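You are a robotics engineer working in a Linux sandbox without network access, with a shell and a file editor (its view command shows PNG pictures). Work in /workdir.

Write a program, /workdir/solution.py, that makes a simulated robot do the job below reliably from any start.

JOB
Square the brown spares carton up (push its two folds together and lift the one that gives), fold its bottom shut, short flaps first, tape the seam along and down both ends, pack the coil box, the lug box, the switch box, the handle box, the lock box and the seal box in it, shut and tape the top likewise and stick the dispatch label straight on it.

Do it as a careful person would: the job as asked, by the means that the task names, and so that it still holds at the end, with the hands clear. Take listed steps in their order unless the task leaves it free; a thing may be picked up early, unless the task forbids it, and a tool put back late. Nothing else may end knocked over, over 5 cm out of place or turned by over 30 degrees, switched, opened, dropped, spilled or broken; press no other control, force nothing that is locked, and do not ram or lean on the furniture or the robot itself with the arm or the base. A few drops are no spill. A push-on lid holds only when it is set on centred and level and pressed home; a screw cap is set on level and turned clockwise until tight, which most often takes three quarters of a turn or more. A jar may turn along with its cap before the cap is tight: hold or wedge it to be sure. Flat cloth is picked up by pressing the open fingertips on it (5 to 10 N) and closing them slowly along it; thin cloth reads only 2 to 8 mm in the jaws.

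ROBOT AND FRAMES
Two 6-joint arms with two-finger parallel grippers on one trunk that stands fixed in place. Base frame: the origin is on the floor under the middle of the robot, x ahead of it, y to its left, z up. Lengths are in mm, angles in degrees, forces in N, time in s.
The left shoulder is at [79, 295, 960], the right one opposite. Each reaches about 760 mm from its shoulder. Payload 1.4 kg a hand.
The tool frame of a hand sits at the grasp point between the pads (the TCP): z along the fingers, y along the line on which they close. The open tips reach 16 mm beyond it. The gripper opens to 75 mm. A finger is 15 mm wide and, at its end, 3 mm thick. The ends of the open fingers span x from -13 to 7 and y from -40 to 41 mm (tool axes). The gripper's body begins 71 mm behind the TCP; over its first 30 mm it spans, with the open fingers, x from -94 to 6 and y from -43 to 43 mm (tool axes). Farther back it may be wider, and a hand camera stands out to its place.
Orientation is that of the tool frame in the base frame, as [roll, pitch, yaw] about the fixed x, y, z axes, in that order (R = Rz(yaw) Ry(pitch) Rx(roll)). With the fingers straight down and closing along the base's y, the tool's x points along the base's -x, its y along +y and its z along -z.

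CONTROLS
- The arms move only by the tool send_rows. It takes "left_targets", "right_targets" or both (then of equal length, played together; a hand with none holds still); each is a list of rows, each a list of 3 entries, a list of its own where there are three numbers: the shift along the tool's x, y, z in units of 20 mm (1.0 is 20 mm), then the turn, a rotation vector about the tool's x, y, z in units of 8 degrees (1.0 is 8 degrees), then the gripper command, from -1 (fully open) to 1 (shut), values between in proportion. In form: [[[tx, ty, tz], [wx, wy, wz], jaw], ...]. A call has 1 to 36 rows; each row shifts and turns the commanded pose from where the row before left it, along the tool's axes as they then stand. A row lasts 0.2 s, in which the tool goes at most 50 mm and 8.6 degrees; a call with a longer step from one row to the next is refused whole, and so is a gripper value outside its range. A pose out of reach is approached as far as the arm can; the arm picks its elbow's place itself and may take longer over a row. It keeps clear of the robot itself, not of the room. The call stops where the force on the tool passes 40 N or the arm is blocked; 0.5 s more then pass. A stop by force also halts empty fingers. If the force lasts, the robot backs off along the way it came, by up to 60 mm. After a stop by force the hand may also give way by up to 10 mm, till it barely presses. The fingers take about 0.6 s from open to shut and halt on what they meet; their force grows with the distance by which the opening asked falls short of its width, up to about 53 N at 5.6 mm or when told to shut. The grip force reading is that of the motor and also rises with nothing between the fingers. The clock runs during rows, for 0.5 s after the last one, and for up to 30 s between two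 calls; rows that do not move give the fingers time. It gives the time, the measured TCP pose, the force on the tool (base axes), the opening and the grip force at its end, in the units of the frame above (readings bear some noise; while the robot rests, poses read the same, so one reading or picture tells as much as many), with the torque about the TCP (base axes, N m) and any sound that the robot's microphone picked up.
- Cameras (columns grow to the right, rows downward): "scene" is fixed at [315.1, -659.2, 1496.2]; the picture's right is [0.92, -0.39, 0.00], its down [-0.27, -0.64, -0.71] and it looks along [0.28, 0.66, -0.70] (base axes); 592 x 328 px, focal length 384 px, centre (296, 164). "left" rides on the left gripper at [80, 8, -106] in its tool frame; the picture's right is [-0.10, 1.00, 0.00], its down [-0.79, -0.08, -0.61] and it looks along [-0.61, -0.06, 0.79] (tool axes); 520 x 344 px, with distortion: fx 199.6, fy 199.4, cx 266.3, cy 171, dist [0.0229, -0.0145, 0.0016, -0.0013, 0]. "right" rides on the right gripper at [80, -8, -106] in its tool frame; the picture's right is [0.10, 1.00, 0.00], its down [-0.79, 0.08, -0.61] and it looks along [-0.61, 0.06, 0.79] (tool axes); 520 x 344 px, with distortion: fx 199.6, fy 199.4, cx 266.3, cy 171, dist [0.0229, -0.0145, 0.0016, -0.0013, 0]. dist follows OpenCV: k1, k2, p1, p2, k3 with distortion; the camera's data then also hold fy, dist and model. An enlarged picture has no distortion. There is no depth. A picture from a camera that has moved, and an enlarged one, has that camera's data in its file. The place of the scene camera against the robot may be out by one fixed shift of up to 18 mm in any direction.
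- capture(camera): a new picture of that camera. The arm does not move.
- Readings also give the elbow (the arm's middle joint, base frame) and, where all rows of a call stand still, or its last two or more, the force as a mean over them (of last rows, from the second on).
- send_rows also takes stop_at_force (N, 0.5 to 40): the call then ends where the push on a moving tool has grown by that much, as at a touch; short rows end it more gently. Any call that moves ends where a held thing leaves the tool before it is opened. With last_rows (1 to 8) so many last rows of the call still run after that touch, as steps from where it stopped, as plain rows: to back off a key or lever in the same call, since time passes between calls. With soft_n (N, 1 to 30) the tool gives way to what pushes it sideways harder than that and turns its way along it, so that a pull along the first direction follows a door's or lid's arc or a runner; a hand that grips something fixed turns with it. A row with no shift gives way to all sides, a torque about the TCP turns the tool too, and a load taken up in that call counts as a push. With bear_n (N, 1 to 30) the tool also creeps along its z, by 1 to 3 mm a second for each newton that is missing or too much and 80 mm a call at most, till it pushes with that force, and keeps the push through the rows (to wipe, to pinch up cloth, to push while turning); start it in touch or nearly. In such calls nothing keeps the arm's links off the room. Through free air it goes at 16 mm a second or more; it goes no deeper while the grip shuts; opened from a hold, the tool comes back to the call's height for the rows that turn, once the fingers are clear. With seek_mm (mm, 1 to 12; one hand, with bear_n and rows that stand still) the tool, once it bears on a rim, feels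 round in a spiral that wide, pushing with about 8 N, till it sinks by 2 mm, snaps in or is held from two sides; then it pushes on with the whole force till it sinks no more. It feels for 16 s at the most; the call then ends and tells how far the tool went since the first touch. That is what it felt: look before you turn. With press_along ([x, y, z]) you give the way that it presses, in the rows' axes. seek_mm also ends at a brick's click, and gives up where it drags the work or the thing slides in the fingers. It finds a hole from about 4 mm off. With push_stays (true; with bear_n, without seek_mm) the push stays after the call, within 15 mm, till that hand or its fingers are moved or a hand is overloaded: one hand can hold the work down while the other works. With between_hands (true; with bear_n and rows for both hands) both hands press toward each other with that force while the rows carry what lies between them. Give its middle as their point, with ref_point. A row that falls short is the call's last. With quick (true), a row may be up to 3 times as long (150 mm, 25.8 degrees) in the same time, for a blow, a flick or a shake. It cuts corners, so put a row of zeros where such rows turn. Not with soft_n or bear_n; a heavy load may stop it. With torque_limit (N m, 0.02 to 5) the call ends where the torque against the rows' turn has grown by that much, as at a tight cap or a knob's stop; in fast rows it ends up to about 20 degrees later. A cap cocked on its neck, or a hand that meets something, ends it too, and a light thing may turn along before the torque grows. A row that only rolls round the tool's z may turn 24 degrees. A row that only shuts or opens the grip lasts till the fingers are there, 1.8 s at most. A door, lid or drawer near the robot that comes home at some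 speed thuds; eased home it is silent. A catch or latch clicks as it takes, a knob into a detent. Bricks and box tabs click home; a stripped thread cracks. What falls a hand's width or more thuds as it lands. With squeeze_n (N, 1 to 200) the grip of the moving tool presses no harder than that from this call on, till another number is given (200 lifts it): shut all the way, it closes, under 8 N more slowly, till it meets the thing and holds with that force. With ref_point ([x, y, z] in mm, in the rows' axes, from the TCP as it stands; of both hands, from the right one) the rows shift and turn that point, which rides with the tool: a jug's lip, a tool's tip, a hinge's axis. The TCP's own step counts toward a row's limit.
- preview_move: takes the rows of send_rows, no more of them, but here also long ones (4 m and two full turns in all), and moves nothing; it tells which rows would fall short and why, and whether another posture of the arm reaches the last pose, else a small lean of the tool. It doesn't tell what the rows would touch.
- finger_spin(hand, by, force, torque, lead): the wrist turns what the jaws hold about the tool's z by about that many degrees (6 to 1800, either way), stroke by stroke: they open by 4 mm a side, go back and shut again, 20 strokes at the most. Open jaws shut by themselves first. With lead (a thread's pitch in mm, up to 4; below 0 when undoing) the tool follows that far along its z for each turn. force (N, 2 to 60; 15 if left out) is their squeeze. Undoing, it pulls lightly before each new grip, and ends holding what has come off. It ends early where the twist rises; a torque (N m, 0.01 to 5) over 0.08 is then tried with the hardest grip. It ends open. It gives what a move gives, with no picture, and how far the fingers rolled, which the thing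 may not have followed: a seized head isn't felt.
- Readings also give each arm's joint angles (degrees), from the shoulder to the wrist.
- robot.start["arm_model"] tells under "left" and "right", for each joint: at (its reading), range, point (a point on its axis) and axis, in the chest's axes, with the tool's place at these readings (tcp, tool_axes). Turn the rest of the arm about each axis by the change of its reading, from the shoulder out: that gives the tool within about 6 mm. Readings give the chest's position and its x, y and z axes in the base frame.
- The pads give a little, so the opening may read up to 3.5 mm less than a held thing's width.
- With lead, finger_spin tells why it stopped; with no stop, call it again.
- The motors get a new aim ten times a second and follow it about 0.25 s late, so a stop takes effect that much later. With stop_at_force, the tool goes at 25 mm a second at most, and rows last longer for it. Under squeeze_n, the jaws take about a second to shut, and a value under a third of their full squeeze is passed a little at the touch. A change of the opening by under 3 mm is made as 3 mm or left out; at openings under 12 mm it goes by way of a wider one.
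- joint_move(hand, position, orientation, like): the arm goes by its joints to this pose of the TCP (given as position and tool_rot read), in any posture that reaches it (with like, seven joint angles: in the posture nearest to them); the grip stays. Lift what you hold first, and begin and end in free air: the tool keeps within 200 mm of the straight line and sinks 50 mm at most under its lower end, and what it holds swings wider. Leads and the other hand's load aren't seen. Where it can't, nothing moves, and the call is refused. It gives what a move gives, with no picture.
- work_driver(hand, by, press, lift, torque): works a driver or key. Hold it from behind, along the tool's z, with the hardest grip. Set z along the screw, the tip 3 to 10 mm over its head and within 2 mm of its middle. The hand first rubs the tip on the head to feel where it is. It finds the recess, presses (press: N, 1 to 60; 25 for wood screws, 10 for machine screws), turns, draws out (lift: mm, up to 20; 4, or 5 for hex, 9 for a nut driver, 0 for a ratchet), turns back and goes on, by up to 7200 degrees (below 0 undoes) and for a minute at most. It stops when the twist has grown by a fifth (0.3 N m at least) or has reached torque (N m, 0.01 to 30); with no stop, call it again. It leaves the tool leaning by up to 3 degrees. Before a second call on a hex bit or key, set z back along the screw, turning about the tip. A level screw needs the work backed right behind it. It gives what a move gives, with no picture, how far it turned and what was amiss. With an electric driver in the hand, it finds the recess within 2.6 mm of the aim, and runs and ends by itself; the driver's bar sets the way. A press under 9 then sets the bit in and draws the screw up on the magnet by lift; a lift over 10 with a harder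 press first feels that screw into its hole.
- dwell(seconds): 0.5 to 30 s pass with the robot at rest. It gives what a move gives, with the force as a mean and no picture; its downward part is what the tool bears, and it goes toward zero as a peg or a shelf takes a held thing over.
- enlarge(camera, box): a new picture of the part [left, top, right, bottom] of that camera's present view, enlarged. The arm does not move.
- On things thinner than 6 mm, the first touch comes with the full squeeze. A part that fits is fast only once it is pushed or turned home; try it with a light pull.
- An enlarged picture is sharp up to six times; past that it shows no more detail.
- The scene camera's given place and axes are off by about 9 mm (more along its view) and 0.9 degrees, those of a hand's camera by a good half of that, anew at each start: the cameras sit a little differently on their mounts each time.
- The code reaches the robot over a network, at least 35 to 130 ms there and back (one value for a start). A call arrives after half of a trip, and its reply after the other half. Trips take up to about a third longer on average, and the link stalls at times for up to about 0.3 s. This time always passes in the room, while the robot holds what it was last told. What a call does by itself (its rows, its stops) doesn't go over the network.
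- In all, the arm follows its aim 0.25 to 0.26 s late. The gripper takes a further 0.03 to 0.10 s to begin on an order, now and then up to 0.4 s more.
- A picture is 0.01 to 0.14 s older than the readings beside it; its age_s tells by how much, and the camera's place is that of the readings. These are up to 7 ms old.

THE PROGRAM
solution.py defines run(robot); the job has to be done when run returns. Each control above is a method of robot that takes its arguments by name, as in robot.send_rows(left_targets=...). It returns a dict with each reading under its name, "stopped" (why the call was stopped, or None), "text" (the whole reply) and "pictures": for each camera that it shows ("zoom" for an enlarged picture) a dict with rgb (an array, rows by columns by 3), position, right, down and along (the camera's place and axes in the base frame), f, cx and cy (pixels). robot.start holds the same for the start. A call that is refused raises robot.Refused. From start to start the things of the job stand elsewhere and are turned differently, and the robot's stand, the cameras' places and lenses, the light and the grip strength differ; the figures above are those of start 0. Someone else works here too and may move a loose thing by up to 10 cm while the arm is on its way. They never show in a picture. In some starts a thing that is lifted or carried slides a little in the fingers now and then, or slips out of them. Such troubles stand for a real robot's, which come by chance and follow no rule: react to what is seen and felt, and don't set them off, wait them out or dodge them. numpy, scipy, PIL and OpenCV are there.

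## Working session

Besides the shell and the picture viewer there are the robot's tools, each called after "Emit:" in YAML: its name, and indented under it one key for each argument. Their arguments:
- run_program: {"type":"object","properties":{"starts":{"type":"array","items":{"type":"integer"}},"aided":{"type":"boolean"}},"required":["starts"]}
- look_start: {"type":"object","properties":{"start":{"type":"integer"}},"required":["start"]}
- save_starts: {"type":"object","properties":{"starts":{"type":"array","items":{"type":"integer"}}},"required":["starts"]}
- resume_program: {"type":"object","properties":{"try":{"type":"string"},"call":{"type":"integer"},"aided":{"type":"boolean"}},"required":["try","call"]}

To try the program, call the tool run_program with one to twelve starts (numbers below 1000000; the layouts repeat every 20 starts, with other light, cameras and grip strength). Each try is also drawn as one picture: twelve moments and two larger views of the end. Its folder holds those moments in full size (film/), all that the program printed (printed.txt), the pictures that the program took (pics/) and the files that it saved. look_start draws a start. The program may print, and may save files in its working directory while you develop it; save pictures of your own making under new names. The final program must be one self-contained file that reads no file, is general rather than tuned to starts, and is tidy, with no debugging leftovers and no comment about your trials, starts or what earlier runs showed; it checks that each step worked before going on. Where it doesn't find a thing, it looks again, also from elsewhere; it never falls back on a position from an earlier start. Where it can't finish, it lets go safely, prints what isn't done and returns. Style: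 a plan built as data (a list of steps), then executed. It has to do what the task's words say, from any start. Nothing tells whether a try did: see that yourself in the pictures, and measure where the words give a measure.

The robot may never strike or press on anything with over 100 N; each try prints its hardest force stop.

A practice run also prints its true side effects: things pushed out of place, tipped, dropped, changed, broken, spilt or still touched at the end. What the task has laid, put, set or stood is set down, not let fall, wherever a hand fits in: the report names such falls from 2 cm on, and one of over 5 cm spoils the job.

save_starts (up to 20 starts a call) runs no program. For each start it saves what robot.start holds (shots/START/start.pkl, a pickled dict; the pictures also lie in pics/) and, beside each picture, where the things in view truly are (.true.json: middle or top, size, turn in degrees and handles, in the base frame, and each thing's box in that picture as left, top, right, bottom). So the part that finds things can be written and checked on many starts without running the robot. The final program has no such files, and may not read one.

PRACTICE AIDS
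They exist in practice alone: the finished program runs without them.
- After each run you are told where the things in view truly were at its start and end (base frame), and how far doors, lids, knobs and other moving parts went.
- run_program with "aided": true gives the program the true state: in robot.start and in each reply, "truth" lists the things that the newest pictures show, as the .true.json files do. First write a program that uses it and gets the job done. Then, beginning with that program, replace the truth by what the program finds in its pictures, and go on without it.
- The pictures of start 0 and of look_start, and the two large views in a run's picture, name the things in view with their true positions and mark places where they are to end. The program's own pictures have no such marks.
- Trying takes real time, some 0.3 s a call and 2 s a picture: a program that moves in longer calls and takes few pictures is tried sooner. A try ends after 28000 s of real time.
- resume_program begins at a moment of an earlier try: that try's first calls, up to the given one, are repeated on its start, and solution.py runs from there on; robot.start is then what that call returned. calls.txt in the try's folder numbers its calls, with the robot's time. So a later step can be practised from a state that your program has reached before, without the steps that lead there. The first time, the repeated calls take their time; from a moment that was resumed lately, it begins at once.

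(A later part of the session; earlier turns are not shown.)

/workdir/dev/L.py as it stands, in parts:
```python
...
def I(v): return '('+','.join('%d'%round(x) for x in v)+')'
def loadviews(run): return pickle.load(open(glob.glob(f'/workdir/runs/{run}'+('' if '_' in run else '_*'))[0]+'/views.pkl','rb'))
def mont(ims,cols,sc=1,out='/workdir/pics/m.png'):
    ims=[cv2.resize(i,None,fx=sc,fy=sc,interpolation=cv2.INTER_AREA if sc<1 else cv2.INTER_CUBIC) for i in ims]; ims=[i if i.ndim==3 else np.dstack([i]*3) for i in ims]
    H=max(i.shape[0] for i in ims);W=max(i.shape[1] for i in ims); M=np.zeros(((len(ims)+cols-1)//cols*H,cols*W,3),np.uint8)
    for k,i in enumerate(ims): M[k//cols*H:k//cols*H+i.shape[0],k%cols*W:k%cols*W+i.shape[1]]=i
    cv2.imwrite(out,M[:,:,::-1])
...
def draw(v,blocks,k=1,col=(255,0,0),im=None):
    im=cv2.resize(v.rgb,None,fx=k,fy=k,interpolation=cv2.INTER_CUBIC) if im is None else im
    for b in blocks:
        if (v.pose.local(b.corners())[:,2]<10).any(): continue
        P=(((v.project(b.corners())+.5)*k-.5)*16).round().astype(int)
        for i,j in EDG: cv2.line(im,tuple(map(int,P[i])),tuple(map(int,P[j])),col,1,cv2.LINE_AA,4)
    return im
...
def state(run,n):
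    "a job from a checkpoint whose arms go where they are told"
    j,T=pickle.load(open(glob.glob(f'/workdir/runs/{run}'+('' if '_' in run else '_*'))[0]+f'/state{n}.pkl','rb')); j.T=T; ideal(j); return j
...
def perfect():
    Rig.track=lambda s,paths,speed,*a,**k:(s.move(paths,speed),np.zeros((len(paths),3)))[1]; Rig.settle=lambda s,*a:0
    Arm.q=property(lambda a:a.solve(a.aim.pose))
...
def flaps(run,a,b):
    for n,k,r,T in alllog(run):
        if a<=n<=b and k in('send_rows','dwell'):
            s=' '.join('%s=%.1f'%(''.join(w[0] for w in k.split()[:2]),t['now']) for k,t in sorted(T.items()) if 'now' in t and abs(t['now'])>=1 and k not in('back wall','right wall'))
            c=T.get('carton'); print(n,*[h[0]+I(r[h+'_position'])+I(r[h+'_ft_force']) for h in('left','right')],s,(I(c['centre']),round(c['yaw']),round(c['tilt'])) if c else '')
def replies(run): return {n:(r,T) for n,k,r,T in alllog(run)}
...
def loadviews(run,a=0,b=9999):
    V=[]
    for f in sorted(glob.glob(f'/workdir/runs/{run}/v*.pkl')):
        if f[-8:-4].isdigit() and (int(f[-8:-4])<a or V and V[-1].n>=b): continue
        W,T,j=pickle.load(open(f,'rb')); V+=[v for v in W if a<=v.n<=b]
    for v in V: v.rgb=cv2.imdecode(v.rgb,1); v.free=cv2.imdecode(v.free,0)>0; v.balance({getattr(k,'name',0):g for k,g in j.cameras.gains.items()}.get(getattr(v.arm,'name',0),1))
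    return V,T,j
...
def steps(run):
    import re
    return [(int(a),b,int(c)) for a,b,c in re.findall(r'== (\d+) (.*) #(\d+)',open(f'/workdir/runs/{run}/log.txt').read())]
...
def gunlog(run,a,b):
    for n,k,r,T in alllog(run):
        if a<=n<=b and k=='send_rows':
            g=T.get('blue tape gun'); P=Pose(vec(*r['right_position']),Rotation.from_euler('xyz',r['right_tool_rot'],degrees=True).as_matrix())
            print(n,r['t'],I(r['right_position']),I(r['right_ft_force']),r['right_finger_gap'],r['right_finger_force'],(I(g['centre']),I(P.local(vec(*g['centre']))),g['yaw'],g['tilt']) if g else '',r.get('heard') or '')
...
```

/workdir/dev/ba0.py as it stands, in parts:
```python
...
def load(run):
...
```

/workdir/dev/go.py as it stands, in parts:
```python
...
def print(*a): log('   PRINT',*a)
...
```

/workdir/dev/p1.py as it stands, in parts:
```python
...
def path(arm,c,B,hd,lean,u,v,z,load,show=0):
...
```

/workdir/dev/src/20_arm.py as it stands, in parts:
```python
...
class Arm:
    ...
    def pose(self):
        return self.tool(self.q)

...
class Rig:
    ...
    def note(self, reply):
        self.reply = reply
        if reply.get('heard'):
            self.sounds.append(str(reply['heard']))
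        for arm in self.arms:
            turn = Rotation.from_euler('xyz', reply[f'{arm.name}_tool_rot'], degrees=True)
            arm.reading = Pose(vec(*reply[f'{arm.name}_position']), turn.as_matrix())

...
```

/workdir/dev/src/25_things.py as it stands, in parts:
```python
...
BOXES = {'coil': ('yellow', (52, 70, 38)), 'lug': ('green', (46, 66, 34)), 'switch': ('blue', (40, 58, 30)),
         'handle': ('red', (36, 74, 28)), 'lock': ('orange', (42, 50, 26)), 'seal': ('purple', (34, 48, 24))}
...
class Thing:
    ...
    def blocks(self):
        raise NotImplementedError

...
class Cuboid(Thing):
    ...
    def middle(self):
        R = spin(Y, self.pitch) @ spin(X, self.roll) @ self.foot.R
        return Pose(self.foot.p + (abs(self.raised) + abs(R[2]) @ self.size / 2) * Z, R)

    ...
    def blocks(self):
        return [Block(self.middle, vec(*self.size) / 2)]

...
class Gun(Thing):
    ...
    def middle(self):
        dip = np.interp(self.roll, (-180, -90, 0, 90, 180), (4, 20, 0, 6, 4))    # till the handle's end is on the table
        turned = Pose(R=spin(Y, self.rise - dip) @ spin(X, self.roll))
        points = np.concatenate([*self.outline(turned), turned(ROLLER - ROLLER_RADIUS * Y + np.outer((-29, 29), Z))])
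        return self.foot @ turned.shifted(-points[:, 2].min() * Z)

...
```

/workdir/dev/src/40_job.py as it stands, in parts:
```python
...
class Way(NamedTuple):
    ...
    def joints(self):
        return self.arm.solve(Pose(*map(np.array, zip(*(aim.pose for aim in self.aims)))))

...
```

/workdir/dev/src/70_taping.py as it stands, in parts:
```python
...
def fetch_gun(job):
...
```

```bash
cd /workdir/dev; sed -n 8,128p src/70_taping.py; python3 -c "
exec(open('L.py').read())
gunlog('101_start107',270,298); print(); gunlog('100_start107',0,0)
for r in ['100_start107']: print([s for s in steps(r) if s[0]==10])
flaps('101_start94',320,333)"
```

```text
@dataclass(frozen=True)
class HeldGun:
    """The gun in a tool, by how far it has shifted and turned in the jaws."""
    tool: Pose
    x: float = 0.0
    z: float = 0.0
    roll: float = 0.0
    pitch: float = 0.0

    @property
    def in_tool(self):
        slip = Pose(HANDLE + (self.x, 0, self.z), spin(Y, self.pitch) @ spin(X, self.roll)) @ Pose(-HANDLE)
        return TAPING_GRIP.inverse() @ slip

    def solids(self):
        """The handle, the roll and the face of its hub."""
        frame = self.tool @ self.in_tool
        return Gun.outline(frame) + [Gun.rings(frame, HUB_RADIUS, 1)]

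    def screens(self, camera):
        return Gun.side_plate(self.tool @ self.in_tool, camera)


def gun_load(in_tool):
    return Load(tuple(placed(in_tool, GUN_BALLS)), GUN_WEIGHT, in_tool(GUN_CENTRE))


def locate_gun(job):
    """Look for the gun, from more and other places if it is not known to lie on its side."""
    tidy = 'gun' in job.things and not (job.attempt or job.things['gun'].roll)
    views, job.right.gap = [], 0
    for q in lookouts(job)[:2 if tidy else 4][::1 if tidy else -1]:
        job.swing(job.right, q)
        views.append(job.cameras.take(job.right))
    job.things['gun'] = find_gun(views + [job.cameras.take()], job.carton)
    return job.things['gun']


def gun_way(job, grip, place, goal=None, cost=0.0):
    """The way down to the gun, down to a goal for it, and off it there."""
    goal = goal or place
    first, last, out = Aim(place.middle @ grip), Aim(goal.middle @ grip), goal.middle.R @ place.middle.R[2]
    aims = [first.shifted(70 * Z), first, last.shifted(70 * Z), last, last.shifted(70 * out)]
    return Way(job.right, aims, OPEN if place.on_edge else 62, cost, (grip, goal))


def pick_gun(job, way):
    """Take the gun up after a last look at it."""
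    planned, (grip, _) = job.things['gun'], way.note
    job.begin(way)
    evidence = gun_evidence([job.cameras.take(job.right)], job.carton)
    gun = evidence.fit([planned], x=4, y=4, yaw=2)
    leeway = min(job.attempt + 2 * bool(gun.roll), 3)    # a gun that has rolled over is known less well
    if evidence.support(gun) < 0.75 - 0.08 * leeway or not gun.is_near(planned, 15 + 6 * leeway, 8 + 4 * leeway):
        raise Trouble('the tape gun has been moved')
    grasp = Aim(gun.middle @ grip)
    job.rig.move({job.right: [grasp.shifted(35 * Z), grasp]}, 15)
    job.rig.settle(job.right)
    if job.right.pose.p[2] > grasp.pose.p[2] + 9:
        job.rig.move({job.right: [way.aims[0]]}, 12)
        raise Trouble('a finger has come down on the tape gun')
    if job.rig.grip(job.right, 0) < 18:
        raise Trouble('the jaws missed the tape gun')
    del job.things['gun']
    job.right.load = gun_load(grip.inverse())
    job.rig.move({job.right: [way.aims[0]]}, 12)


def put_gun(job, way):
    """Set the gun down at the goal of a way, let the table take its weight, and let go."""
    arm, (over, down, away), (_, goal) = job.right, way.aims[2:], way.note
    job.swing(arm, over.pose)
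    job.rig.move({arm: [down.shifted(12 * Z)]}, 12)
    job.rig.settle(arm)
    job.rig.move({arm: [down]}, 6)
    arm.aim, arm.load = Aim.at(down.pose(arm.load.centre), down.pose.R, GUN_WEIGHT * Z, arm.load.centre), Load()
    job.things['gun'] = goal
    job.rig.move({arm: [down]}, 6)
    job.rig.grip(arm, way.gap)
    job.rig.move({arm: [away]}, 20)


def gun_grips(gun):
    """Grips on the lying gun, with their costs: on its handle, and on the roll if that stands on edge."""
    middle, R = gun.middle, gun.foot.R @ spin(spin(Y, gun.rise) @ X, wrap(gun.roll, 90))
    plate = 28 * (cos(gun.roll) < -0.7)    # upside down, the side plate covers so much more of the handle
    spots = [(middle(HANDLE + along * X), heading, 0.5 * gun.on_edge - along / 100)
             for along, heading in ((-plate, 0), (-45, 180), (-85, 180))]
    spots += [(middle.p + height * R[:, 2], heading, height / 40 - 0.9)
              for height in (36, 44) for heading in (0, 180)] * gun.on_edge
    for (point, heading, cost), lean, tilt in itertools.product(spots, range(0, 73, 8), range(-24, 25, 8)):
        allowance = tilt / 3 * R[:, 1] if gun.on_edge else abs(tilt) / 5 * Z    # for the lower one of the fingertips
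        tool = Pose(point + allowance, R @ spin(X, -tilt) @ fingers(heading, lean))
        yield middle.inverse() @ tool, cost + abs(tilt) / 25 + lean / 200


def shifting_ways(job, goal):
    """Ways to take the gun to a goal or part of the way; a gun that has rolled over is tipped towards its side."""
    gun = job.things['gun']
    grips = [(grip, cost) for grip, cost in gun_grips(gun) if job.rate(gun_way(job, grip, gun), ['gun']) > 0]
    unpropped = replace(gun, roll=90 * round(gun.roll / 90), rise=0)
    stops = [(unpropped.towards(goal, share), 9 - 4 * share) for share in (1, 0.6, 0.3)]
    if gun.roll:
        rolls = [0.45 * unpropped.roll] if gun.on_edge else [-102, -88, 88, 102]
        stops += [(replace(goal, yaw=goal.yaw + turn, roll=roll), abs(turn) / 100 + (abs(roll) > 90))
                  for turn in range(-120, 31, 30) for roll in rolls]
    for stop, detour in stops:
        if stop.is_near(goal, 1, 1) or stop.room(job.obstacles('gun')) > 15:
            yield from (gun_way(job, grip, gun, stop, cost + detour) for grip, cost in grips)


def dragging_holds(job):
    """Approaches to a hold that will do to drag the gun: around its roller, or with a finger under its handle."""
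    gun = job.things['gun']
    roller = gun.middle(ROLLER) + 10 * Z
    for lean in (0, 20, 40, 60):
        hold = Aim(Pose(roller, fingers(bearing(job.right, roller), lean)))
        yield Way(job.right, [hold.shifted(height * Z) for height in (70, 35, 0)], 56, 1 + lean / 150)
    spots = gun.middle([(x, -27, 0) for x in (-105, -135, -160)]) + 10 * Z
271 483.1 (420,-574,838) (0,0,0) 61.6 0.1 ('(464,-546,769)', '(-49,19,69)', 10.0, 0) 
272 483.9 (419,-573,834) (-1,1,0) 61.6 0.1 ('(464,-546,769)', '(-51,19,64)', 10.0, 0) 
273 484.7 (418,-573,832) (1,-1,0) 61.6 0.1 ('(464,-546,769)', '(-52,18,62)', 10.0, 0) 
274 485.5 (417,-573,833) (2,-2,0) 61.6 0.1 ('(464,-546,769)', '(-53,18,63)', 10.0, 0) 
276 487.4 (425,-573,787) (-2,0,5) 61.6 0.6 ('(464,-546,769)', '(-43,19,17)', 10.0, 0) 
277 488.2 (424,-572,785) (-3,0,11) 61.6 0.1 ('(464,-546,769)', '(-45,18,14)', 10.0, 0) 
278 489.0 (424,-572,784) (-1,-2,14) 61.6 0.0 ('(464,-546,769)', '(-45,18,14)', 10.0, 0) 
279 489.8 (424,-571,784) (-2,-2,14) 61.6 0.1 ('(464,-546,769)', '(-45,18,14)', 10.0, 0) 
280 491.6 (414,-566,806) (0,0,0) 61.6 0.1 ('(464,-546,769)', '(-54,10,35)', 10.0, 0) 
281 494.4 (415,-560,848) (-1,0,0) 61.6 0.1 ('(464,-546,769)', '(-56,0,75)', 10.0, 0) 
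282 498.0 (417,-235,1017) (0,-1,0) 0.0 45.8  
284 502.5 (498,-272,998) (0,0,-1) 0.0 45.2  
286 504.8 (461,-502,944) (-1,0,0) 0.0 45.2 ('(464,-546,769)', '(-67,1,168)', 10.0, 0) 
288 508.2 (318,-411,984) (1,-1,0) 0.0 45.4 ('(464,-546,769)', '(-193,-67,210)', 10.0, 0) 
291 514.7 (420,-570,837) (-2,0,0) 61.6 0.0 ('(464,-546,769)', '(-49,13,68)', 10.0, 0) 
292 515.5 (422,-572,836) (-1,0,0) 61.6 0.1 ('(464,-546,769)', '(-48,16,66)', 10.0, 0) 
294 517.4 (425,-574,787) (-1,0,4) 61.6 0.0 ('(464,-546,769)', '(-44,20,17)', 10.0, 0) 
295 518.2 (423,-573,784) (-3,-1,13) 61.6 0.2 ('(464,-546,769)', '(-45,19,14)', 10.0, 0) 
296 518.9 (423,-573,784) (-1,-1,18) 61.6 0.0 ('(464,-546,769)', '(-45,19,14)', 10.0, 0) 
297 519.7 (423,-573,784) (0,-1,17) 61.6 0.0 ('(464,-546,769)', '(-45,19,14)', 10.0, 0) 
298 521.5 (414,-566,806) (0,0,0) 61.6 0.0 ('(464,-546,769)', '(-55,7,35)', 10.0, 0) 

[(10, 'fetch the tape gun ', 194), (10, 'fetch the tape gun AGAIN 1', 208)]
320 l(306,209,1087)(0,-2,1) r(204,-302,1095)(-1,0,0) ft=1.4 lw=86.5 ('(347,-145,866)', -88, 90)
321 l(420,8,995)(0,1,0) r(204,-302,1095)(0,0,1) ft=1.4 lw=86.5 ('(347,-145,866)', -88, 90)
322 l(420,8,995)(0,-1,0) r(427,-293,984)(0,0,0) lw=86.5 ('(347,-145,866)', -88, 90)
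323 l(418,5,992)(0,0,1) r(427,-293,984)(-1,0,0) lw=86.5 ('(347,-145,866)', -88, 90)
324 l(419,-19,989)(-1,0,0) r(425,-270,980)(2,0,1) lw=86.5 ('(347,-145,866)', -88, 90)
325 l(422,-62,990)(1,1,-1) r(428,-228,984)(0,-1,0) bb=-1.4 fb=-1.8 lb=4.7 lw=41.0 rb=1.6 ('(369,-127,866)', -57, 90)
326 l(422,-78,958)(1,1,0) r(426,-217,953)(1,-1,1) bb=-1.4 lb=2.6 lw=31.1 rb=1.6 ('(356,-126,866)', -48, 90)
327 l(422,-76,931)(-1,2,1) r(427,-218,925)(0,-3,5) bb=-1.4 fb=-1.1 lb=3.0 lw=30.4 rb=1.5 ('(354,-129,866)', -46, 90)
328 l(425,-75,927)(-1,3,6) r(435,-224,908)(0,-1,3) bb=-2.0 fb=-2.2 lb=3.7 lw=24.0 rb=3.5 ('(360,-123,866)', -44, 90)
329 l(425,-61,931)(-6,8,10) r(446,-236,901)(-2,-1,7) bb=-2.8 fb=-2.3 lb=3.4 lw=17.5 rb=3.8 ('(367,-108,866)', -44, 90)
330 l(426,-63,929)(-5,10,19) r(447,-234,894)(0,-4,9) bb=-3.4 fb=-2.4 lb=3.4 lw=15.8 rb=4.3 ('(368,-105,866)', -44, 90)
331 l(426,-64,929)(-6,8,18) r(447,-234,894)(0,-4,8) bb=-3.4 fb=-2.4 lb=3.4 lw=15.5 rb=4.3 ('(368,-105,866)', -44, 90)
332 l(426,-61,969)(0,0,0) r(415,-236,962)(0,1,1) lb=1.4 lw=43.9 rb=1.4 ('(355,-145,866)', -31, 85)
333 l(305,211,1085)(0,0,1) r(415,-236,961)(-1,0,-1) lb=1.4 rb=1.4 ('(361,-136,866)', -31, 90)
```

```bash
cd /workdir/dev; sed -n 1,42p src/60_carton.py; sed -n '/^def overbend/,$p' src/60_carton.py; python3 -c "
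exec(open('L.py').read())
import re
for run in sorted(os.path.basename(p) for p in glob.glob('/workdir/runs/09[5678]_*')+glob.glob('/workdir/runs/10[01]_*')):
    S=[s for s in steps(run) if s[0]==7]
    if not S: continue
    a=S[0][2]; w=[]
    for f in sorted(glob.glob(f'/workdir/runs/{run}/l*.pkl')):
        if f[-8:-4].isdigit() and a<int(f[-8:-4])<a+30:
            for n,k,r,T in pickle.load(open(f,'rb')):
                t=T.get('left wall') or T.get('right wall')
                if a<n<a+13 and t: w.append(round(t['now']))
    print(run[1:3]+run[9:],w[0],min(w),max(w),w[-1],end=' | ') if w else 0
"
```

```text
# ------------------------------------------------------------------------------------------ erecting the carton

ACROSS = -90.0      # the carton's yaw for most of the work
CREASE_TIME = 12    # seconds for which a crease is held to make it set
SPRING_BACK = 0.6   # the share of its fold that a crease keeps then
# Where the hands reach the carton best at each stage, and how far its middle has to be from the table's edge.
STATIONS = {'opening': (Carton(390, -230, ACROSS), 75),
            'turning': (Carton(400, -145, ACROSS, 90), 95),
            'packing': (Carton(385, -65, ACROSS, 90, False, 90), 85),
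            'taping': (Carton(428, -140, -34, 90, False, 90, 90, 90, 90, 90), 85)}


def see_carton(job, guesses=(), **steps):
    """Look at the carton from rest and fit its place and the named angles: near the guesses, or else farther afield."""
    job.rest()
    afield = list(itertools.product(range(-80, 81, 40), range(-80, 81, 40), (-25, 0, 25)))
    for margin, shifts in ((70, [ZERO]), (220, afield)):
        evidence = Evidence(job.look(job.carton, margin), 'carton', 'table pale dark')
        fits = [evidence.fit([guess.moved_to(guess.x + x, guess.y + y, guess.yaw + turn) for x, y, turn in shifts],
                             rounds=3, x=12, y=12, yaw=4, **steps) for guess in (job.carton, *guesses)]
        carton = evidence.fit(fits, x=12, y=12, yaw=4, **steps)
        if evidence.support(carton) > 0.8 and carton.is_near(job.carton, margin - 20, 180):
            job.things['carton'] = carton
            return carton
    raise Trouble('the carton is not in view')


def see_carried(job, guesses=()):
    """Look at the carton after it has been carried; an empty one may have swung round between the fingertips."""
    onward = job.carton.tipped()
    swung = [onward.tipped().tipped()] + [onward] * onward.lying
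    return see_carton(job, [*guesses, *swung * (job.carton.is_rigid and not job.packed)])


def suitability(job, station, near):
    """How much room there is for a station's work, boxes aside, where a thing stands; far below 0 if there is none."""
    place, trial = STATIONS[station][0].moved_to(near.x, near.y, near.yaw), copy(job)
    fixtures = {'gun': job.gun_place, **{name: job.things[name] for name in ('feeder', 'label', 'card')}}
    trial.things, trial.held_gun, shapes, ways = {**fixtures, 'carton': place}, HeldGun(Pose()), [place], []
    if station == 'opening':
        shapes += [place.bent(90), place.bent(145), slid(job.carton, place, 0.5), slid(job.carton, place, 0.8)]
        ways = [([way for way in opening_ways(trial, 0) if way.arm is arm], ['carton']) for arm in job.arms]
def overbend(job):
    """Lean the walls past upright, to spring back square; while they are low, the left hand backs the carton up."""
    carton = job.carton
    job.rest()
    angles = [*np.linspace(carton.corner, 92, 3), 115, job.wall_bend, 115, 90]
    scenes = [carton.bent(angle).blocks() for angle in angles[:1] * 2 + angles + angles[-1:]]
    way = needed(job.choose(bending_ways(job, angles), ['carton'], scenes), 'reach the top of the carton')
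    raising = job.right.balls(way.joints()[:5], way.gap)
    wedges = [each for each in wedge_ways(job, [2]) if apart(job.left.balls(each.joints()[-1], each.gap), raising) > 0]
    wedge = job.choose(wedges, ['carton']) if carton.corner < 75 else None
    if wedge:
        job.begin(wedge)
        job.follow([wedge], 1)
    job.begin(way)
    job.follow([way], 1, 5, speed=9)
    job.things['carton'] = carton.bent(90)
    if wedge:
        job.follow([wedge], 0, 1)
        job.rest(job.left)
    job.follow([way], 5, 7, speed=9)
    job.rig.wait(CREASE_TIME)
    job.follow([way], 7, speed=9)


def square(job):
    short = 90 - see_carton(job, corner=6).corner
    job.wall_bend = min(job.wall_bend + short, 152)
    return abs(short) < 4


# ---------------------------------------------------------------------------------- turning and folding the carton

def carry_ways(job, poses, hold):
    """Ways to squeeze the carton between two fingertips, either side of `hold`, and take it through poses."""
    lifts = [ZERO] + [job.carton_weight / 2 * Z] * (len(poses) - 2) + [ZERO]
    squeeze = 11 if job.carton.is_rigid else 5
    for arm, phase, lean, flip in itertools.product(job.arms, range(0, 360, 4), (20, 28, 33, 38, 46, 55), (0, 180)):
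        own = spin(X, phase) @ spin(Y, arm.side * lean) @ spin(Z, 90 + flip)
        spot = hold - arm.side * (LENGTH / 2 + BOARD) * X
        aims = [Aim.against(pose(spot), pose.R @ own, arm.side * pose.R[:, 0], squeeze, lift)
                for pose, lift in zip(poses, lifts)]
        first, last = aims[0].relaxed(), aims[-1].relaxed()
        before, after = (-arm.side * pose.R[:, 0] for pose in (poses[0], poses[-1]))
        yield Way(arm, [first.shifted(25 * before), first, *aims, last, last.shifted(25 * after)],
                  cost=abs(38 - lean) / 100)


def carry(job, goal, end, settle=0):
    """Carry the carton just above the table to a goal, where its middle has the pose `end`.

    It does the last `settle` degrees of a tilt by itself as it is set down. For a tilt it is held at its centre
    of mass, and otherwise higher up, so that it hangs level.
    """
    carton = job.carton
    start, turned = carton.middle, end @ Pose(R=spin(X, settle))
    aloft = [start.towards(turned, share) for share in np.linspace(0, 1, 6)]
    lows = [min(block.corners()[:, 2].min() for block in carton.blocks(pose)) for pose in aloft]
    aloft = [pose.shifted((TABLE + 18 - low) * Z) for pose, low in zip(aloft, lows)]
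    scenes = [carton.blocks(pose) for pose in [start] * 3 + aloft + [end] * 3]
    ways = carry_ways(job, [start, *aloft, turned], carton.centre_of_mass if settle else 20 * start.R[2])
    pair = needed(job.choose_pair(ways, ['carton'], scenes), 'take the carton by its ends')
    job.begin(*pair)
    job.follow(pair, 1, 3, speed=10)
    shifts = job.rig.track({way.arm: way.aims[3:-3] for way in pair}, 10, squeezing=True) * (1, 1, 0)
    job.things['carton'] = goal
    job.rig.move({way.arm: [way.arm.shifted_in_reach(aim, shift) for aim in way.aims[-3:]]
                  for way, shift in zip(pair, shifts)}, 10)


def tip_over(job):
    """Turn the side that faces the robot up."""
    goal = at_station(job, 'turning').tipped()
    carry(job, goal, goal.middle @ Pose(R=spin(X, 180 * goal.lying)), settle=12)


def bottom_up(job):
    return not see_carton(job, [job.carton.tipped()]).lying


def top_in_front(job):
    return see_carried(job).lower == 90


def top_up(job):
    return top_in_front(job) and not job.carton.lying


def at_station(job, station):
    place = job.stations[station]
    return job.carton.moved_to(place.x, place.y, place.yaw)


def lift_over(job, station):
    goal = at_station(job, station)
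    carry(job, goal, goal.middle)


def arrived(job, station):
    see_carried(job, [at_station(job, other) for other in STATIONS])
    return is_at_station(job, station, 20, 7)


class Push(NamedTuple):
    """A fingertip's push on a flap: the flap's angle, the distance from its crease, and the force."""
    angle: float
    reach: float
    force: np.ndarray


def turning_pushes(carton, name, angle, torque):
    """Pushes that fold a flap over. They lag behind its turn, so as not to drive the fingertip down to the crease."""
    angles = np.linspace(getattr(carton, name), angle, 6)
    reaches, lags = np.interp(angles, (30, 90), (63, 55)), np.interp(angles, (30, 90), (20, 0))
    forces = 1000 * torque / reaches * (angles > angles[0]) * (0.6 if angles[0] > 30 else 1)
    return [Push(each, reach, force * carton.flap(name, each - lag).R[:, 1])
            for each, reach, lag, force in zip(angles, reaches, lags, forces)]


def fold_ways(job, arm, name, pushes):
    """Ways for a fingertip to give a flap some pushes."""
    upright = job.carton.flap(name, 0).R
    flaps = [job.carton.flap(name, push.angle) for push in pushes]
    for toe, lean, roll, straighten in itertools.product(range(-75, 76, 25), (25, 38, 50, 62),
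                                                         range(-90, 91, 45), (0, 28)):
        start, aims = fingers(atan(upright[1, 1], upright[0, 1]) + toe, lean, roll), []
        for flap, push in zip(flaps, pushes):
            R = spin(upright[:, 0], -straighten * (push.angle / pushes[-1].angle) ** 3) @ start
            aims.append(Aim.against(flap((0, -BOARD / 2, push.reach)), R, flap.R[:, 1], drag=push.force))
        yield Way(arm, [aims[0].shifted(-25 * flaps[0].R[:, 1])] + aims,
                  cost=abs(toe) / 300 + abs(lean - 50) / 200, note=name)


def fold(job, **pushes):
    """Give two opposite flaps their pushes, and hold the last ones till the creases have set."""
    carton, rig = job.carton, job.rig
    scenes = [replace(carton, **{name: push.angle for name, push in zip(pushes, stage)}).blocks()
              for stage in zip(*pushes.values())]
    ways = [way for name in pushes
            for way in fold_ways(job, job.left if name in ('left', 'back') else job.right, name, pushes[name])]
    pair = needed(job.choose_pair(ways, ['carton'], scenes[:1] + scenes), 'reach the flaps')
    job.begin(*pair)
    rig.track({way.arm: way.aims[1:] + way.aims[-1:] for way in pair}, 7)
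    rig.wait(CREASE_TIME)
    paths = {}
    for arm, aims, _, _, name in pair:
        angle = pushes[name][-1].angle
        wanted, felt = (atan(*carton.flap(name, 0).local(pose(TIP))[1:]) for pose in (aims[-1].pose, arm.pose))
        job.update_carton(**{name: SPRING_BACK * (angle + felt - wanted)})
        back = [aim.relaxed() for aim, push in zip(aims[1:], pushes[name]) if angle / 2 < push.angle < angle][::-1]
        paths[arm] = back + [back[-1].shifted(-45 * back[-1].pose.R[:, 2])]
    rig.move(paths, 9)


def fold_short(job):
    job.update_carton(**dict.fromkeys(('left', 'right'), min(job.carton.left, job.carton.right, 70)))
    fold(job, **{name: turning_pushes(job.carton, name, 146, 0.27) for name in ('left', 'right')})


def short_folded(job):
    """Whether the short flaps lie low enough not to catch the long ones, which is felt better than seen."""
    led_through = min(job.carton.left, job.carton.right) > 83 - 2 * job.attempt
    log('   felt',job.carton.left,job.carton.right)
    carton = see_carton(job, [replace(job.carton, left=10), replace(job.carton, right=10)], left=20, right=20)
    return led_through and min(carton.left, carton.right) > 45


def fold_long(job):
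    """Fold one flap while a fingertip low on the other backs the carton up; then hold it down and fold the other."""
    if job.attempt and max(job.carton.front, job.carton.back) < 25:
        job.update_carton(left=50, right=50)
        fold_short(job)
        see_carton(job)
    job.update_carton(left=88, right=88, front=min(job.carton.front, 55), back=min(job.carton.back, 55))
    first, second = ('back', 'front') if job.carton.back > job.carton.front + 15 else ('front', 'back')
    leading, following = (turning_pushes(job.carton, name, 90, 0.42) for name in (first, second))
    waiting = [Push(following[0].angle, np.interp(push.angle, (50, 90), (42, 63)), -0.8 * push.force * (1, 1, 0))
               for push in leading]
    holding = [leading[-1]._replace(force=-13 * Z - 0.7 * push.force * (1, 1, 0)) for push in following]
    fold(job, **{first: leading + holding, second: waiting + following})


def long_folded(job):
    guesses = [replace(job.carton, front=front, back=back) for front, back in ((5, 54), (54, 5), (5, 5))]
    carton = see_carton(job, guesses, front=16, back=16)
    return min(carton.front, carton.back) > 42


9573 84 84 88 88 | 9574 86 85 87 87 | 9575 85 84 87 87 | 9576 93 92 93 92 | 9577 90 88 90 88 | 9579 87 86 87 87 | 9580 91 90 91 90 | 9581 89 89 89 89 | 9582 93 91 93 91 | 9778 92 91 92 91 | 9783 91 90 91 90 | 9784 91 90 91 90 | 9785 89 89 89 89 | 9786 90 89 90 89 | 9787 90 89 90 89 | 9788 93 89 93 89 | 9789 93 92 93 92 | 9790 87 87 87 87 | 9791 92 92 92 92 | 98100 92 91 92 91 | 98110 86 85 87 87 | 9892 86 86 87 87 | 9893 91 90 91 90 | 9894 81 81 87 87 | 9895 88 88 88 88 | 9896 90 90 90 90 | 9897 89 88 89 89 | 9898 90 89 90 89 | 9899 86 86 87 87 | 00102 85 85 87 87 | 00103 87 85 87 87 | 00104 86 86 88 87 | 00105 91 91 91 91 | 00106 84 84 87 87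 | 00107 87 87 87 87 | 00108 91 91 91 91 | 00109 92 91 92 91 | 00111 89 88 89 88 | 01102 86 86 87 87 | 01104 89 88 89 88 | 01106 90 88 90 88 | 01107 90 89 90 89 | 01110 87 86 87 87 | 01112 86 86 87 87 | 01113 89 88 89 88 | 01115 89 89 89 89 | 0194 86 16 86 44 | 
```

```bash
cd /workdir/dev; python3 -c "
exec(open('L.py').read())
R=replies('101_start94')
for n in (320,323,324,325):
    r,T=R[n]; print(n,r['t'],I(r['left_tool_rot']),I(r['right_tool_rot']),[(k,I(t['centre']),t.get('now')) for k,t in T.items() if 'bottom' in k])
a=[s for s in steps('098_start94') if s[0]==7][0][2]; flaps('098_start94',a+2,a+7)
a=[s for s in steps('101_start112') if s[0]==7][0][2]; flaps('101_start112',a+2,a+7)
j=state('101_start94',320); print([(k,I(t.middle.p),t.size) for k,t in j.things.items() if k in BOXES],j.edge)
"; sed -n '/    def track/,/^    def [a-s]/p' src/20_arm.py; sed -n '/^class Carton/,$p' src/25_things.py
```

```text
320 533.8 (179,34,154) (-171,24,-149) [('front bottom flap', '(347,-145,955)', 0.1), ('right bottom flap', '(427,-259,951)', 0.0), ('left bottom flap', '(420,-35,951)', 0.0), ('back bottom flap', '(500,-149,955)', 0.3)]
323 542.4 (169,53,83) (136,30,-168) [('right bottom flap', '(427,-259,951)', 0.0), ('left bottom flap', '(420,-35,951)', 0.0), ('back bottom flap', '(500,-149,955)', 0.3), ('front bottom flap', '(347,-145,955)', 0.1)]
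324 543.9 (170,53,84) (136,30,-168) [('right bottom flap', '(427,-259,951)', 0.0), ('left bottom flap', '(420,-35,951)', 0.0), ('front bottom flap', '(347,-145,955)', 0.1), ('back bottom flap', '(500,-149,955)', 0.3)]
325 546.3 (167,54,80) (135,29,-167) [('left bottom flap', '(382,-56,951)', 4.7), ('right bottom flap', '(502,-240,951)', 1.6), ('front bottom flap', '(368,-128,955)', -1.8), ('back bottom flap', '(517,-166,955)', -1.4)]
229 l(371,-7,993)(0,0,0) r(450,-300,983)(1,-1,0) lw=80.9 ('(337,-147,866)', -82, 90)
230 l(375,-30,990)(0,2,0) r(442,-279,980)(1,-1,1) lw=80.9 ('(337,-147,866)', -82, 90)
231 l(396,-62,998)(0,6,2) r(428,-246,978)(1,-4,2) bb=-1.6 fb=-1.2 lb=23.0 lw=80.9 rb=25.2 ('(333,-153,866)', -79, 90)
232 l(398,-87,982)(0,6,6) r(428,-224,960)(0,-5,4) bb=-8.1 fb=-6.7 lb=47.5 lw=80.9 rb=51.4 ('(334,-153,866)', -79, 90)
233 l(407,-100,966)(-2,7,10) r(432,-220,949)(0,-6,13) bb=-9.7 fb=-9.5 lb=64.1 lw=83.2 rb=64.5 ('(341,-158,866)', -79, 90)
234 l(381,-95,888)(2,-4,1) r(417,-216,883)(-1,2,1) fb=-1.0 lb=145.0 lw=87.2 rb=130.5 ('(342,-167,866)', -78, 90)
157 l(444,13,974)(0,1,0) r(464,-291,978)(0,1,0) lw=86.4 ('(386,-141,866)', -87, 90)
158 l(443,11,974)(-2,2,-1) r(464,-293,978)(0,0,0) lw=86.4 ('(386,-141,866)', -87, 90)
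159 l(446,-14,974)(-2,1,-1) r(462,-269,975)(1,1,0) lw=86.4 ('(386,-141,866)', -87, 90)
160 l(464,-48,984)(-2,4,1) r(470,-234,979)(2,-6,0) lb=22.7 lw=87.3 rb=28.1 ('(388,-144,866)', -87, 90)
161 l(464,-77,962)(0,1,4) r(468,-210,958)(1,-3,3) lb=54.2 lw=87.3 rb=58.3 ('(386,-144,866)', -87, 90)
162 l(463,-77,923)(-2,0,3) r(467,-201,931)(2,0,3) lb=91.8 lw=87.4 rb=86.5 ('(386,-144,866)', -87, 90)
[('coil', '(526,152,759)', (52, 70, 38)), ('lug', '(426,299,757)', (46, 66, 34)), ('switch', '(350,299,755)', (40, 58, 30)), ('handle', '(384,207,754)', (36, 74, 28)), ('lock', '(352,126,753)', (42, 50, 26)), ('seal', '(477,224,764)', (24, 34, 48))] 308.0
    def track(self, paths, speed, part=TIP, normal=ZERO, squeezing=False):
        """Move in contact, making up at each aim for the last one's error; gives the shifts that this took.

        What the arms yield along the normal of a surface, or to a thing squeezed between them, is left as it is.
        """
        shifts = np.zeros((len(paths), 3))
        for aims in zip(*paths.values()):
            self.move({arm: [arm.shifted_in_reach(aim, shift)] for arm, aim, shift in zip(paths, aims, shifts)}, speed)
            wanted = np.array([aim.pose(part) for aim in aims])
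            errors = wanted - [arm.pose(part) for arm in paths]
            if norm(errors).max() > 45:
                raise Trouble('something holds a hand back')
            normal = unit(wanted[0] - wanted[1]) if squeezing else normal
            yielded = (errors - squeezing * errors.mean(axis=0)) @ normal
            shifts = np.clip(shifts + 0.7 * (errors - np.outer(yielded, normal)), -20, 20)
        return shifts

    def settle(self, *arms):
class Carton(Thing):
    """The carton, by its middle. Its x runs along the long walls and its z towards the end that is worked on.

    That end faces up, or the robot while the carton lies on its front wall. Its flaps' angles go by their
    walls' names, from 0 (in line with the wall) to 90 (shut); `lower` is the angle of the other end's flaps.
    """
    corner: float = 2.0    # the angle between front and left wall
    lying: bool = True
    lower: float = 0.0
    front: float = 0.0
    right: float = 0.0
    back: float = 0.0
    left: float = 0.0

    @property
    def middle(self):
        if self.lying:
            return self.foot @ Pose((BOARD + WIDTH / 2 * sin(self.corner)) * Z, spin(X, 90))
        return self.foot.shifted((LONG_HINGE + max(FLAP * cos(self.lower), BOARD / 2)) * Z)

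    @property
    def lid(self):
        """The middle of the outer face that the shut long flaps make."""
        return self.middle @ Pose((LONG_HINGE + BOARD / 2) * Z)

    @property
    def hull(self):
        slant = WIDTH / 2 * vec(abs(cos(self.corner)), sin(self.corner), 0)
        return Block(self.middle, slant + (LENGTH / 2 + 2 * BOARD, BOARD, LONG_HINGE + FLAP))

    def bent(self, corner):
        """The lying carton with its walls at another angle and its front wall where it was."""
        x, y, _ = self.foot(WIDTH / 2 * (cos(corner) - cos(self.corner)) * X)
        return replace(self, x=x, y=y, corner=corner)

    def tipped(self):
        """The carton after a quarter turn that takes its top away from the robot."""
        if self.lying:
            return replace(self, lying=False)
        return replace(self, lying=True, lower=self.front, **dict.fromkeys(WALLS, self.lower))

    @property
    def is_rigid(self):
        return 90 in (self.lower, self.front)

    @property
    def centre_of_mass(self):
        blocks = self.blocks(Pose())
        return np.average([block.pose.p for block in blocks], axis=0, weights=[block.half.prod() for block in blocks])

    def wall(self, name):
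        """A wall's frame in the carton's (y inward), half its length and half its height."""
        side = WIDTH * vec(cos(self.corner), sin(self.corner), 0)
        flip = spin(Z, 180 * (name in ('back', 'left')))
        if name in ('front', 'back'):
            return Pose(flip @ -side / 2, flip) @ Pose(-BOARD / 2 * Y), LENGTH / 2, LONG_HINGE
        return Pose(flip @ X * LENGTH / 2, flip @ spin(Z, self.corner)) @ Pose(-BOARD / 2 * Y), WIDTH / 2, SHORT_HINGE

    def flap(self, name, angle):
        """An upper flap's frame: on its crease, y inward and z along the flap."""
        frame, _, hinge = self.wall(name)
        return self.middle @ frame @ Pose(hinge * Z, spin(X, -angle))

    def blocks(self, middle=None):
        middle, blocks = middle or self.middle, []
        for name in WALLS:
            frame, half, hinge = self.wall(name)
            frame = middle @ frame
            blocks.append(Block(frame, vec(half, BOARD / 2, hinge)))
            for height, angle in ((hinge, getattr(self, name)), (-hinge, 180 - self.lower)):
                flap = frame @ Pose(height * Z, spin(X, -angle)) @ Pose(FLAP / 2 * Z)
                blocks.append(Block(flap, vec(half - SLOT, BOARD / 2, FLAP / 2)))
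        return blocks


def flat_outline():
    """The outer edges of a flat carton's upper face, anticlockwise, in the frame of its foot."""
    end, fold = (LENGTH + WIDTH) / 2, (WIDTH - LENGTH) / 2
    short, long = SHORT_HINGE + FLAP, LONG_HINGE + FLAP
    half = [((end, 0), (end, SHORT_HINGE)), ((end - SLOT, LONG_HINGE), (end - SLOT, long)),
            ((end - SLOT, long), (fold + SLOT, long)), ((fold - SLOT, short), (SLOT - end, short)),
            ((SLOT - end, short), (SLOT - end, LONG_HINGE)), ((-end, SHORT_HINGE), (-end, 0))]
    edges = np.concatenate([half, np.array(half)[:, ::-1] * (1, -1)])
    height = 2 * BOARD + (np.minimum(edges[..., :1], fold) + end) * sin(Carton.corner)
    return np.concatenate([edges, height], axis=-1)
```

```bash
cd /workdir/dev; sed -n 1,3p src/70_taping.py; sed -n '/^def fetch_gun/,/^def has_gun/p;/^def shift_gun/,/^$/p' src/70_taping.py; awk '/== 10 /{p=1} /== 11/{p=0} p' /workdir/runs/100_start107/log.txt | cut -c1-150; python3 -c "
exec(open('L.py').read())
gunlog('100_start107',199,206)
V,T,j=loadviews('101_start107',266,295); v=[v for v in V if v.n in(275,293)]
g=j.things['gun']; print(g)
mont([draw(x,g.blocks(),2) for x in v],2)
j=state('101_start107',265); j.things['gun']=g; perfect()
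def pick_gun(job,way): print(I(way.note[0].p),way.note[0].R,I(way.aims[1].pose.p),I(way.joints()[1]),job.right.offset); raise SystemExit
locate_gun=lambda job:job.things['gun']
fetch_gun(j)
"; grep edge /workdir/runs/10[01]_start107/log.txt
```

```text
# ------------------------------------------------------------------------------------------------- the tape gun

GUN_WEIGHT, GUN_CENTRE, HANDLE = 4.0, vec(-18, -15, 0), vec(-85, -27, -3)
def shift_gun(job, goal):
    """Bring the gun to a goal, or at least nearer to it or to where it can be gripped."""
    way = job.choose(shifting_ways(job, goal), ['gun'], [])
    if way:
        pick_gun(job, way)
        put_gun(job, way)
    else:
        drag_gun(job)

def fetch_gun(job):
    for _ in range(5):
        gun = locate_gun(job)
        way = gun_way(job, TAPING_GRIP, gun)
        if not gun.roll and job.rate(way, ['gun']) > 0.2:
            pick_gun(job, way)
            job.held_gun = HeldGun(job.right.pose)
            return job.rest(job.right)
        shift_gun(job, handy_place(job))


def see_held_gun(job):
    """See how the gun sits in the jaws."""
    if not has_gun(job):
        raise Trouble('the tape gun has slipped out of the jaws')
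    guess = replace(job.held_gun, tool=job.right.pose)
    views = job.look_at_load(job.right, guess)
    evidence = Evidence(views, 'tape blue', 'table carton pale dark', parts=slice(2))
    evidence.add(views[-1:], 'blue', 'tape table carton', parts=slice(2, 3))    # the hub shows even if the roll gleams
    job.held_gun = evidence.fit([guess], x=3, z=3, roll=2, pitch=2)
    if abs(job.held_gun.roll) > 8:    # more than the flat jaws allow
        job.held_gun = evidence.fit([replace(guess, roll=0)], x=3, z=3, pitch=2)
    job.right.load = gun_load(job.held_gun.in_tool)


def has_gun(job):
== 10 fetch the tape gun  #194
   gun (502,-530,10,0,0) err (1,2,0) #199
   EXC act Trouble('a finger has come down on the tape gun') #207 ['fetch_gun', 'shift_gun', 'pick_gun']
   PRINT Trouble: a finger has come down on the tape gun
   seen (426,-138,-35) corner 92  (54,88,55,88) | true bb=53 ft=1 lb=92 lw=90 c(379,-205,866) -35 90
   NOT OK
== 10 fetch the tape gun AGAIN 1 #208
   gun (502,-530,11,0,0) err (2,2,0) #217
   gun (506,-520,33,0,0) err (2,1,0) #244
   seen (426,-138,-35) corner 92  (54,88,55,88) | true bb=53 fb=53 lb=92 lw=90 c(379,-205,866) -35 90
CHECKPOINT 252  MB 279 t 502.9
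200 417.2 (423,-571,839) (0,0,0) 61.8 0.0 ('(464,-546,769)', '(-46,16,70)', 10.0, 0) 
201 418.0 (421,-572,836) (-1,1,0) 61.8 0.0 ('(464,-546,769)', '(-49,16,66)', 10.0, 0) 
203 419.9 (421,-572,783) (-2,0,4) 61.8 0.3 ('(464,-546,769)', '(-47,17,13)', 10.0, 0) 
204 420.7 (417,-572,778) (-4,0,7) 61.8 0.6 ('(464,-546,769)', '(-51,17,7)', 10.0, 0) 
205 421.5 (417,-572,777) (-4,0,10) 61.8 0.0 ('(464,-546,769)', '(-51,17,7)', 10.0, 0) 
206 422.3 (417,-571,777) (-4,0,9) 61.8 0.0 ('(464,-546,769)', '(-51,17,7)', 10.0, 0) 
Gun(x=np.float64(502.0), y=np.float64(-529.0), yaw=np.float64(10.625), roll=0, rise=0)
   way r  cost0.13 margin(17,17,17,17,17) q6 =99 table=48 own() sep=485
   way r  cost5.00 margin(20,32,15,27,15) q4 =99 table=60 own() sep=485
(-85,-27,-3) [[-1. -0.  0.]
 [ 0.  1.  0.]
 [ 0.  0. -1.]] (423,-571,766) (-33,60,64,56,0,-44) [-0.2 -0.7  0.3 -1.4  0.5  0.6]
/workdir/runs/100_start107/log.txt:   edge 260.0 444.0 -844.0 gauge (2,2,-2) [ 0.  -0.5 -0.1 -1.2  1.2 -0.1] [-0.2 -0.5  0.2 -1.5  0.5  0.6]
/workdir/runs/101_start107/log.txt:   edge 260.0 444.0 -844.0 gauge (2,2,-2) [-0.  -0.4 -0.3 -1.1  1.3 -0.2] [-0.2 -0.7  0.3 -1.4  0.5  0.6]
```

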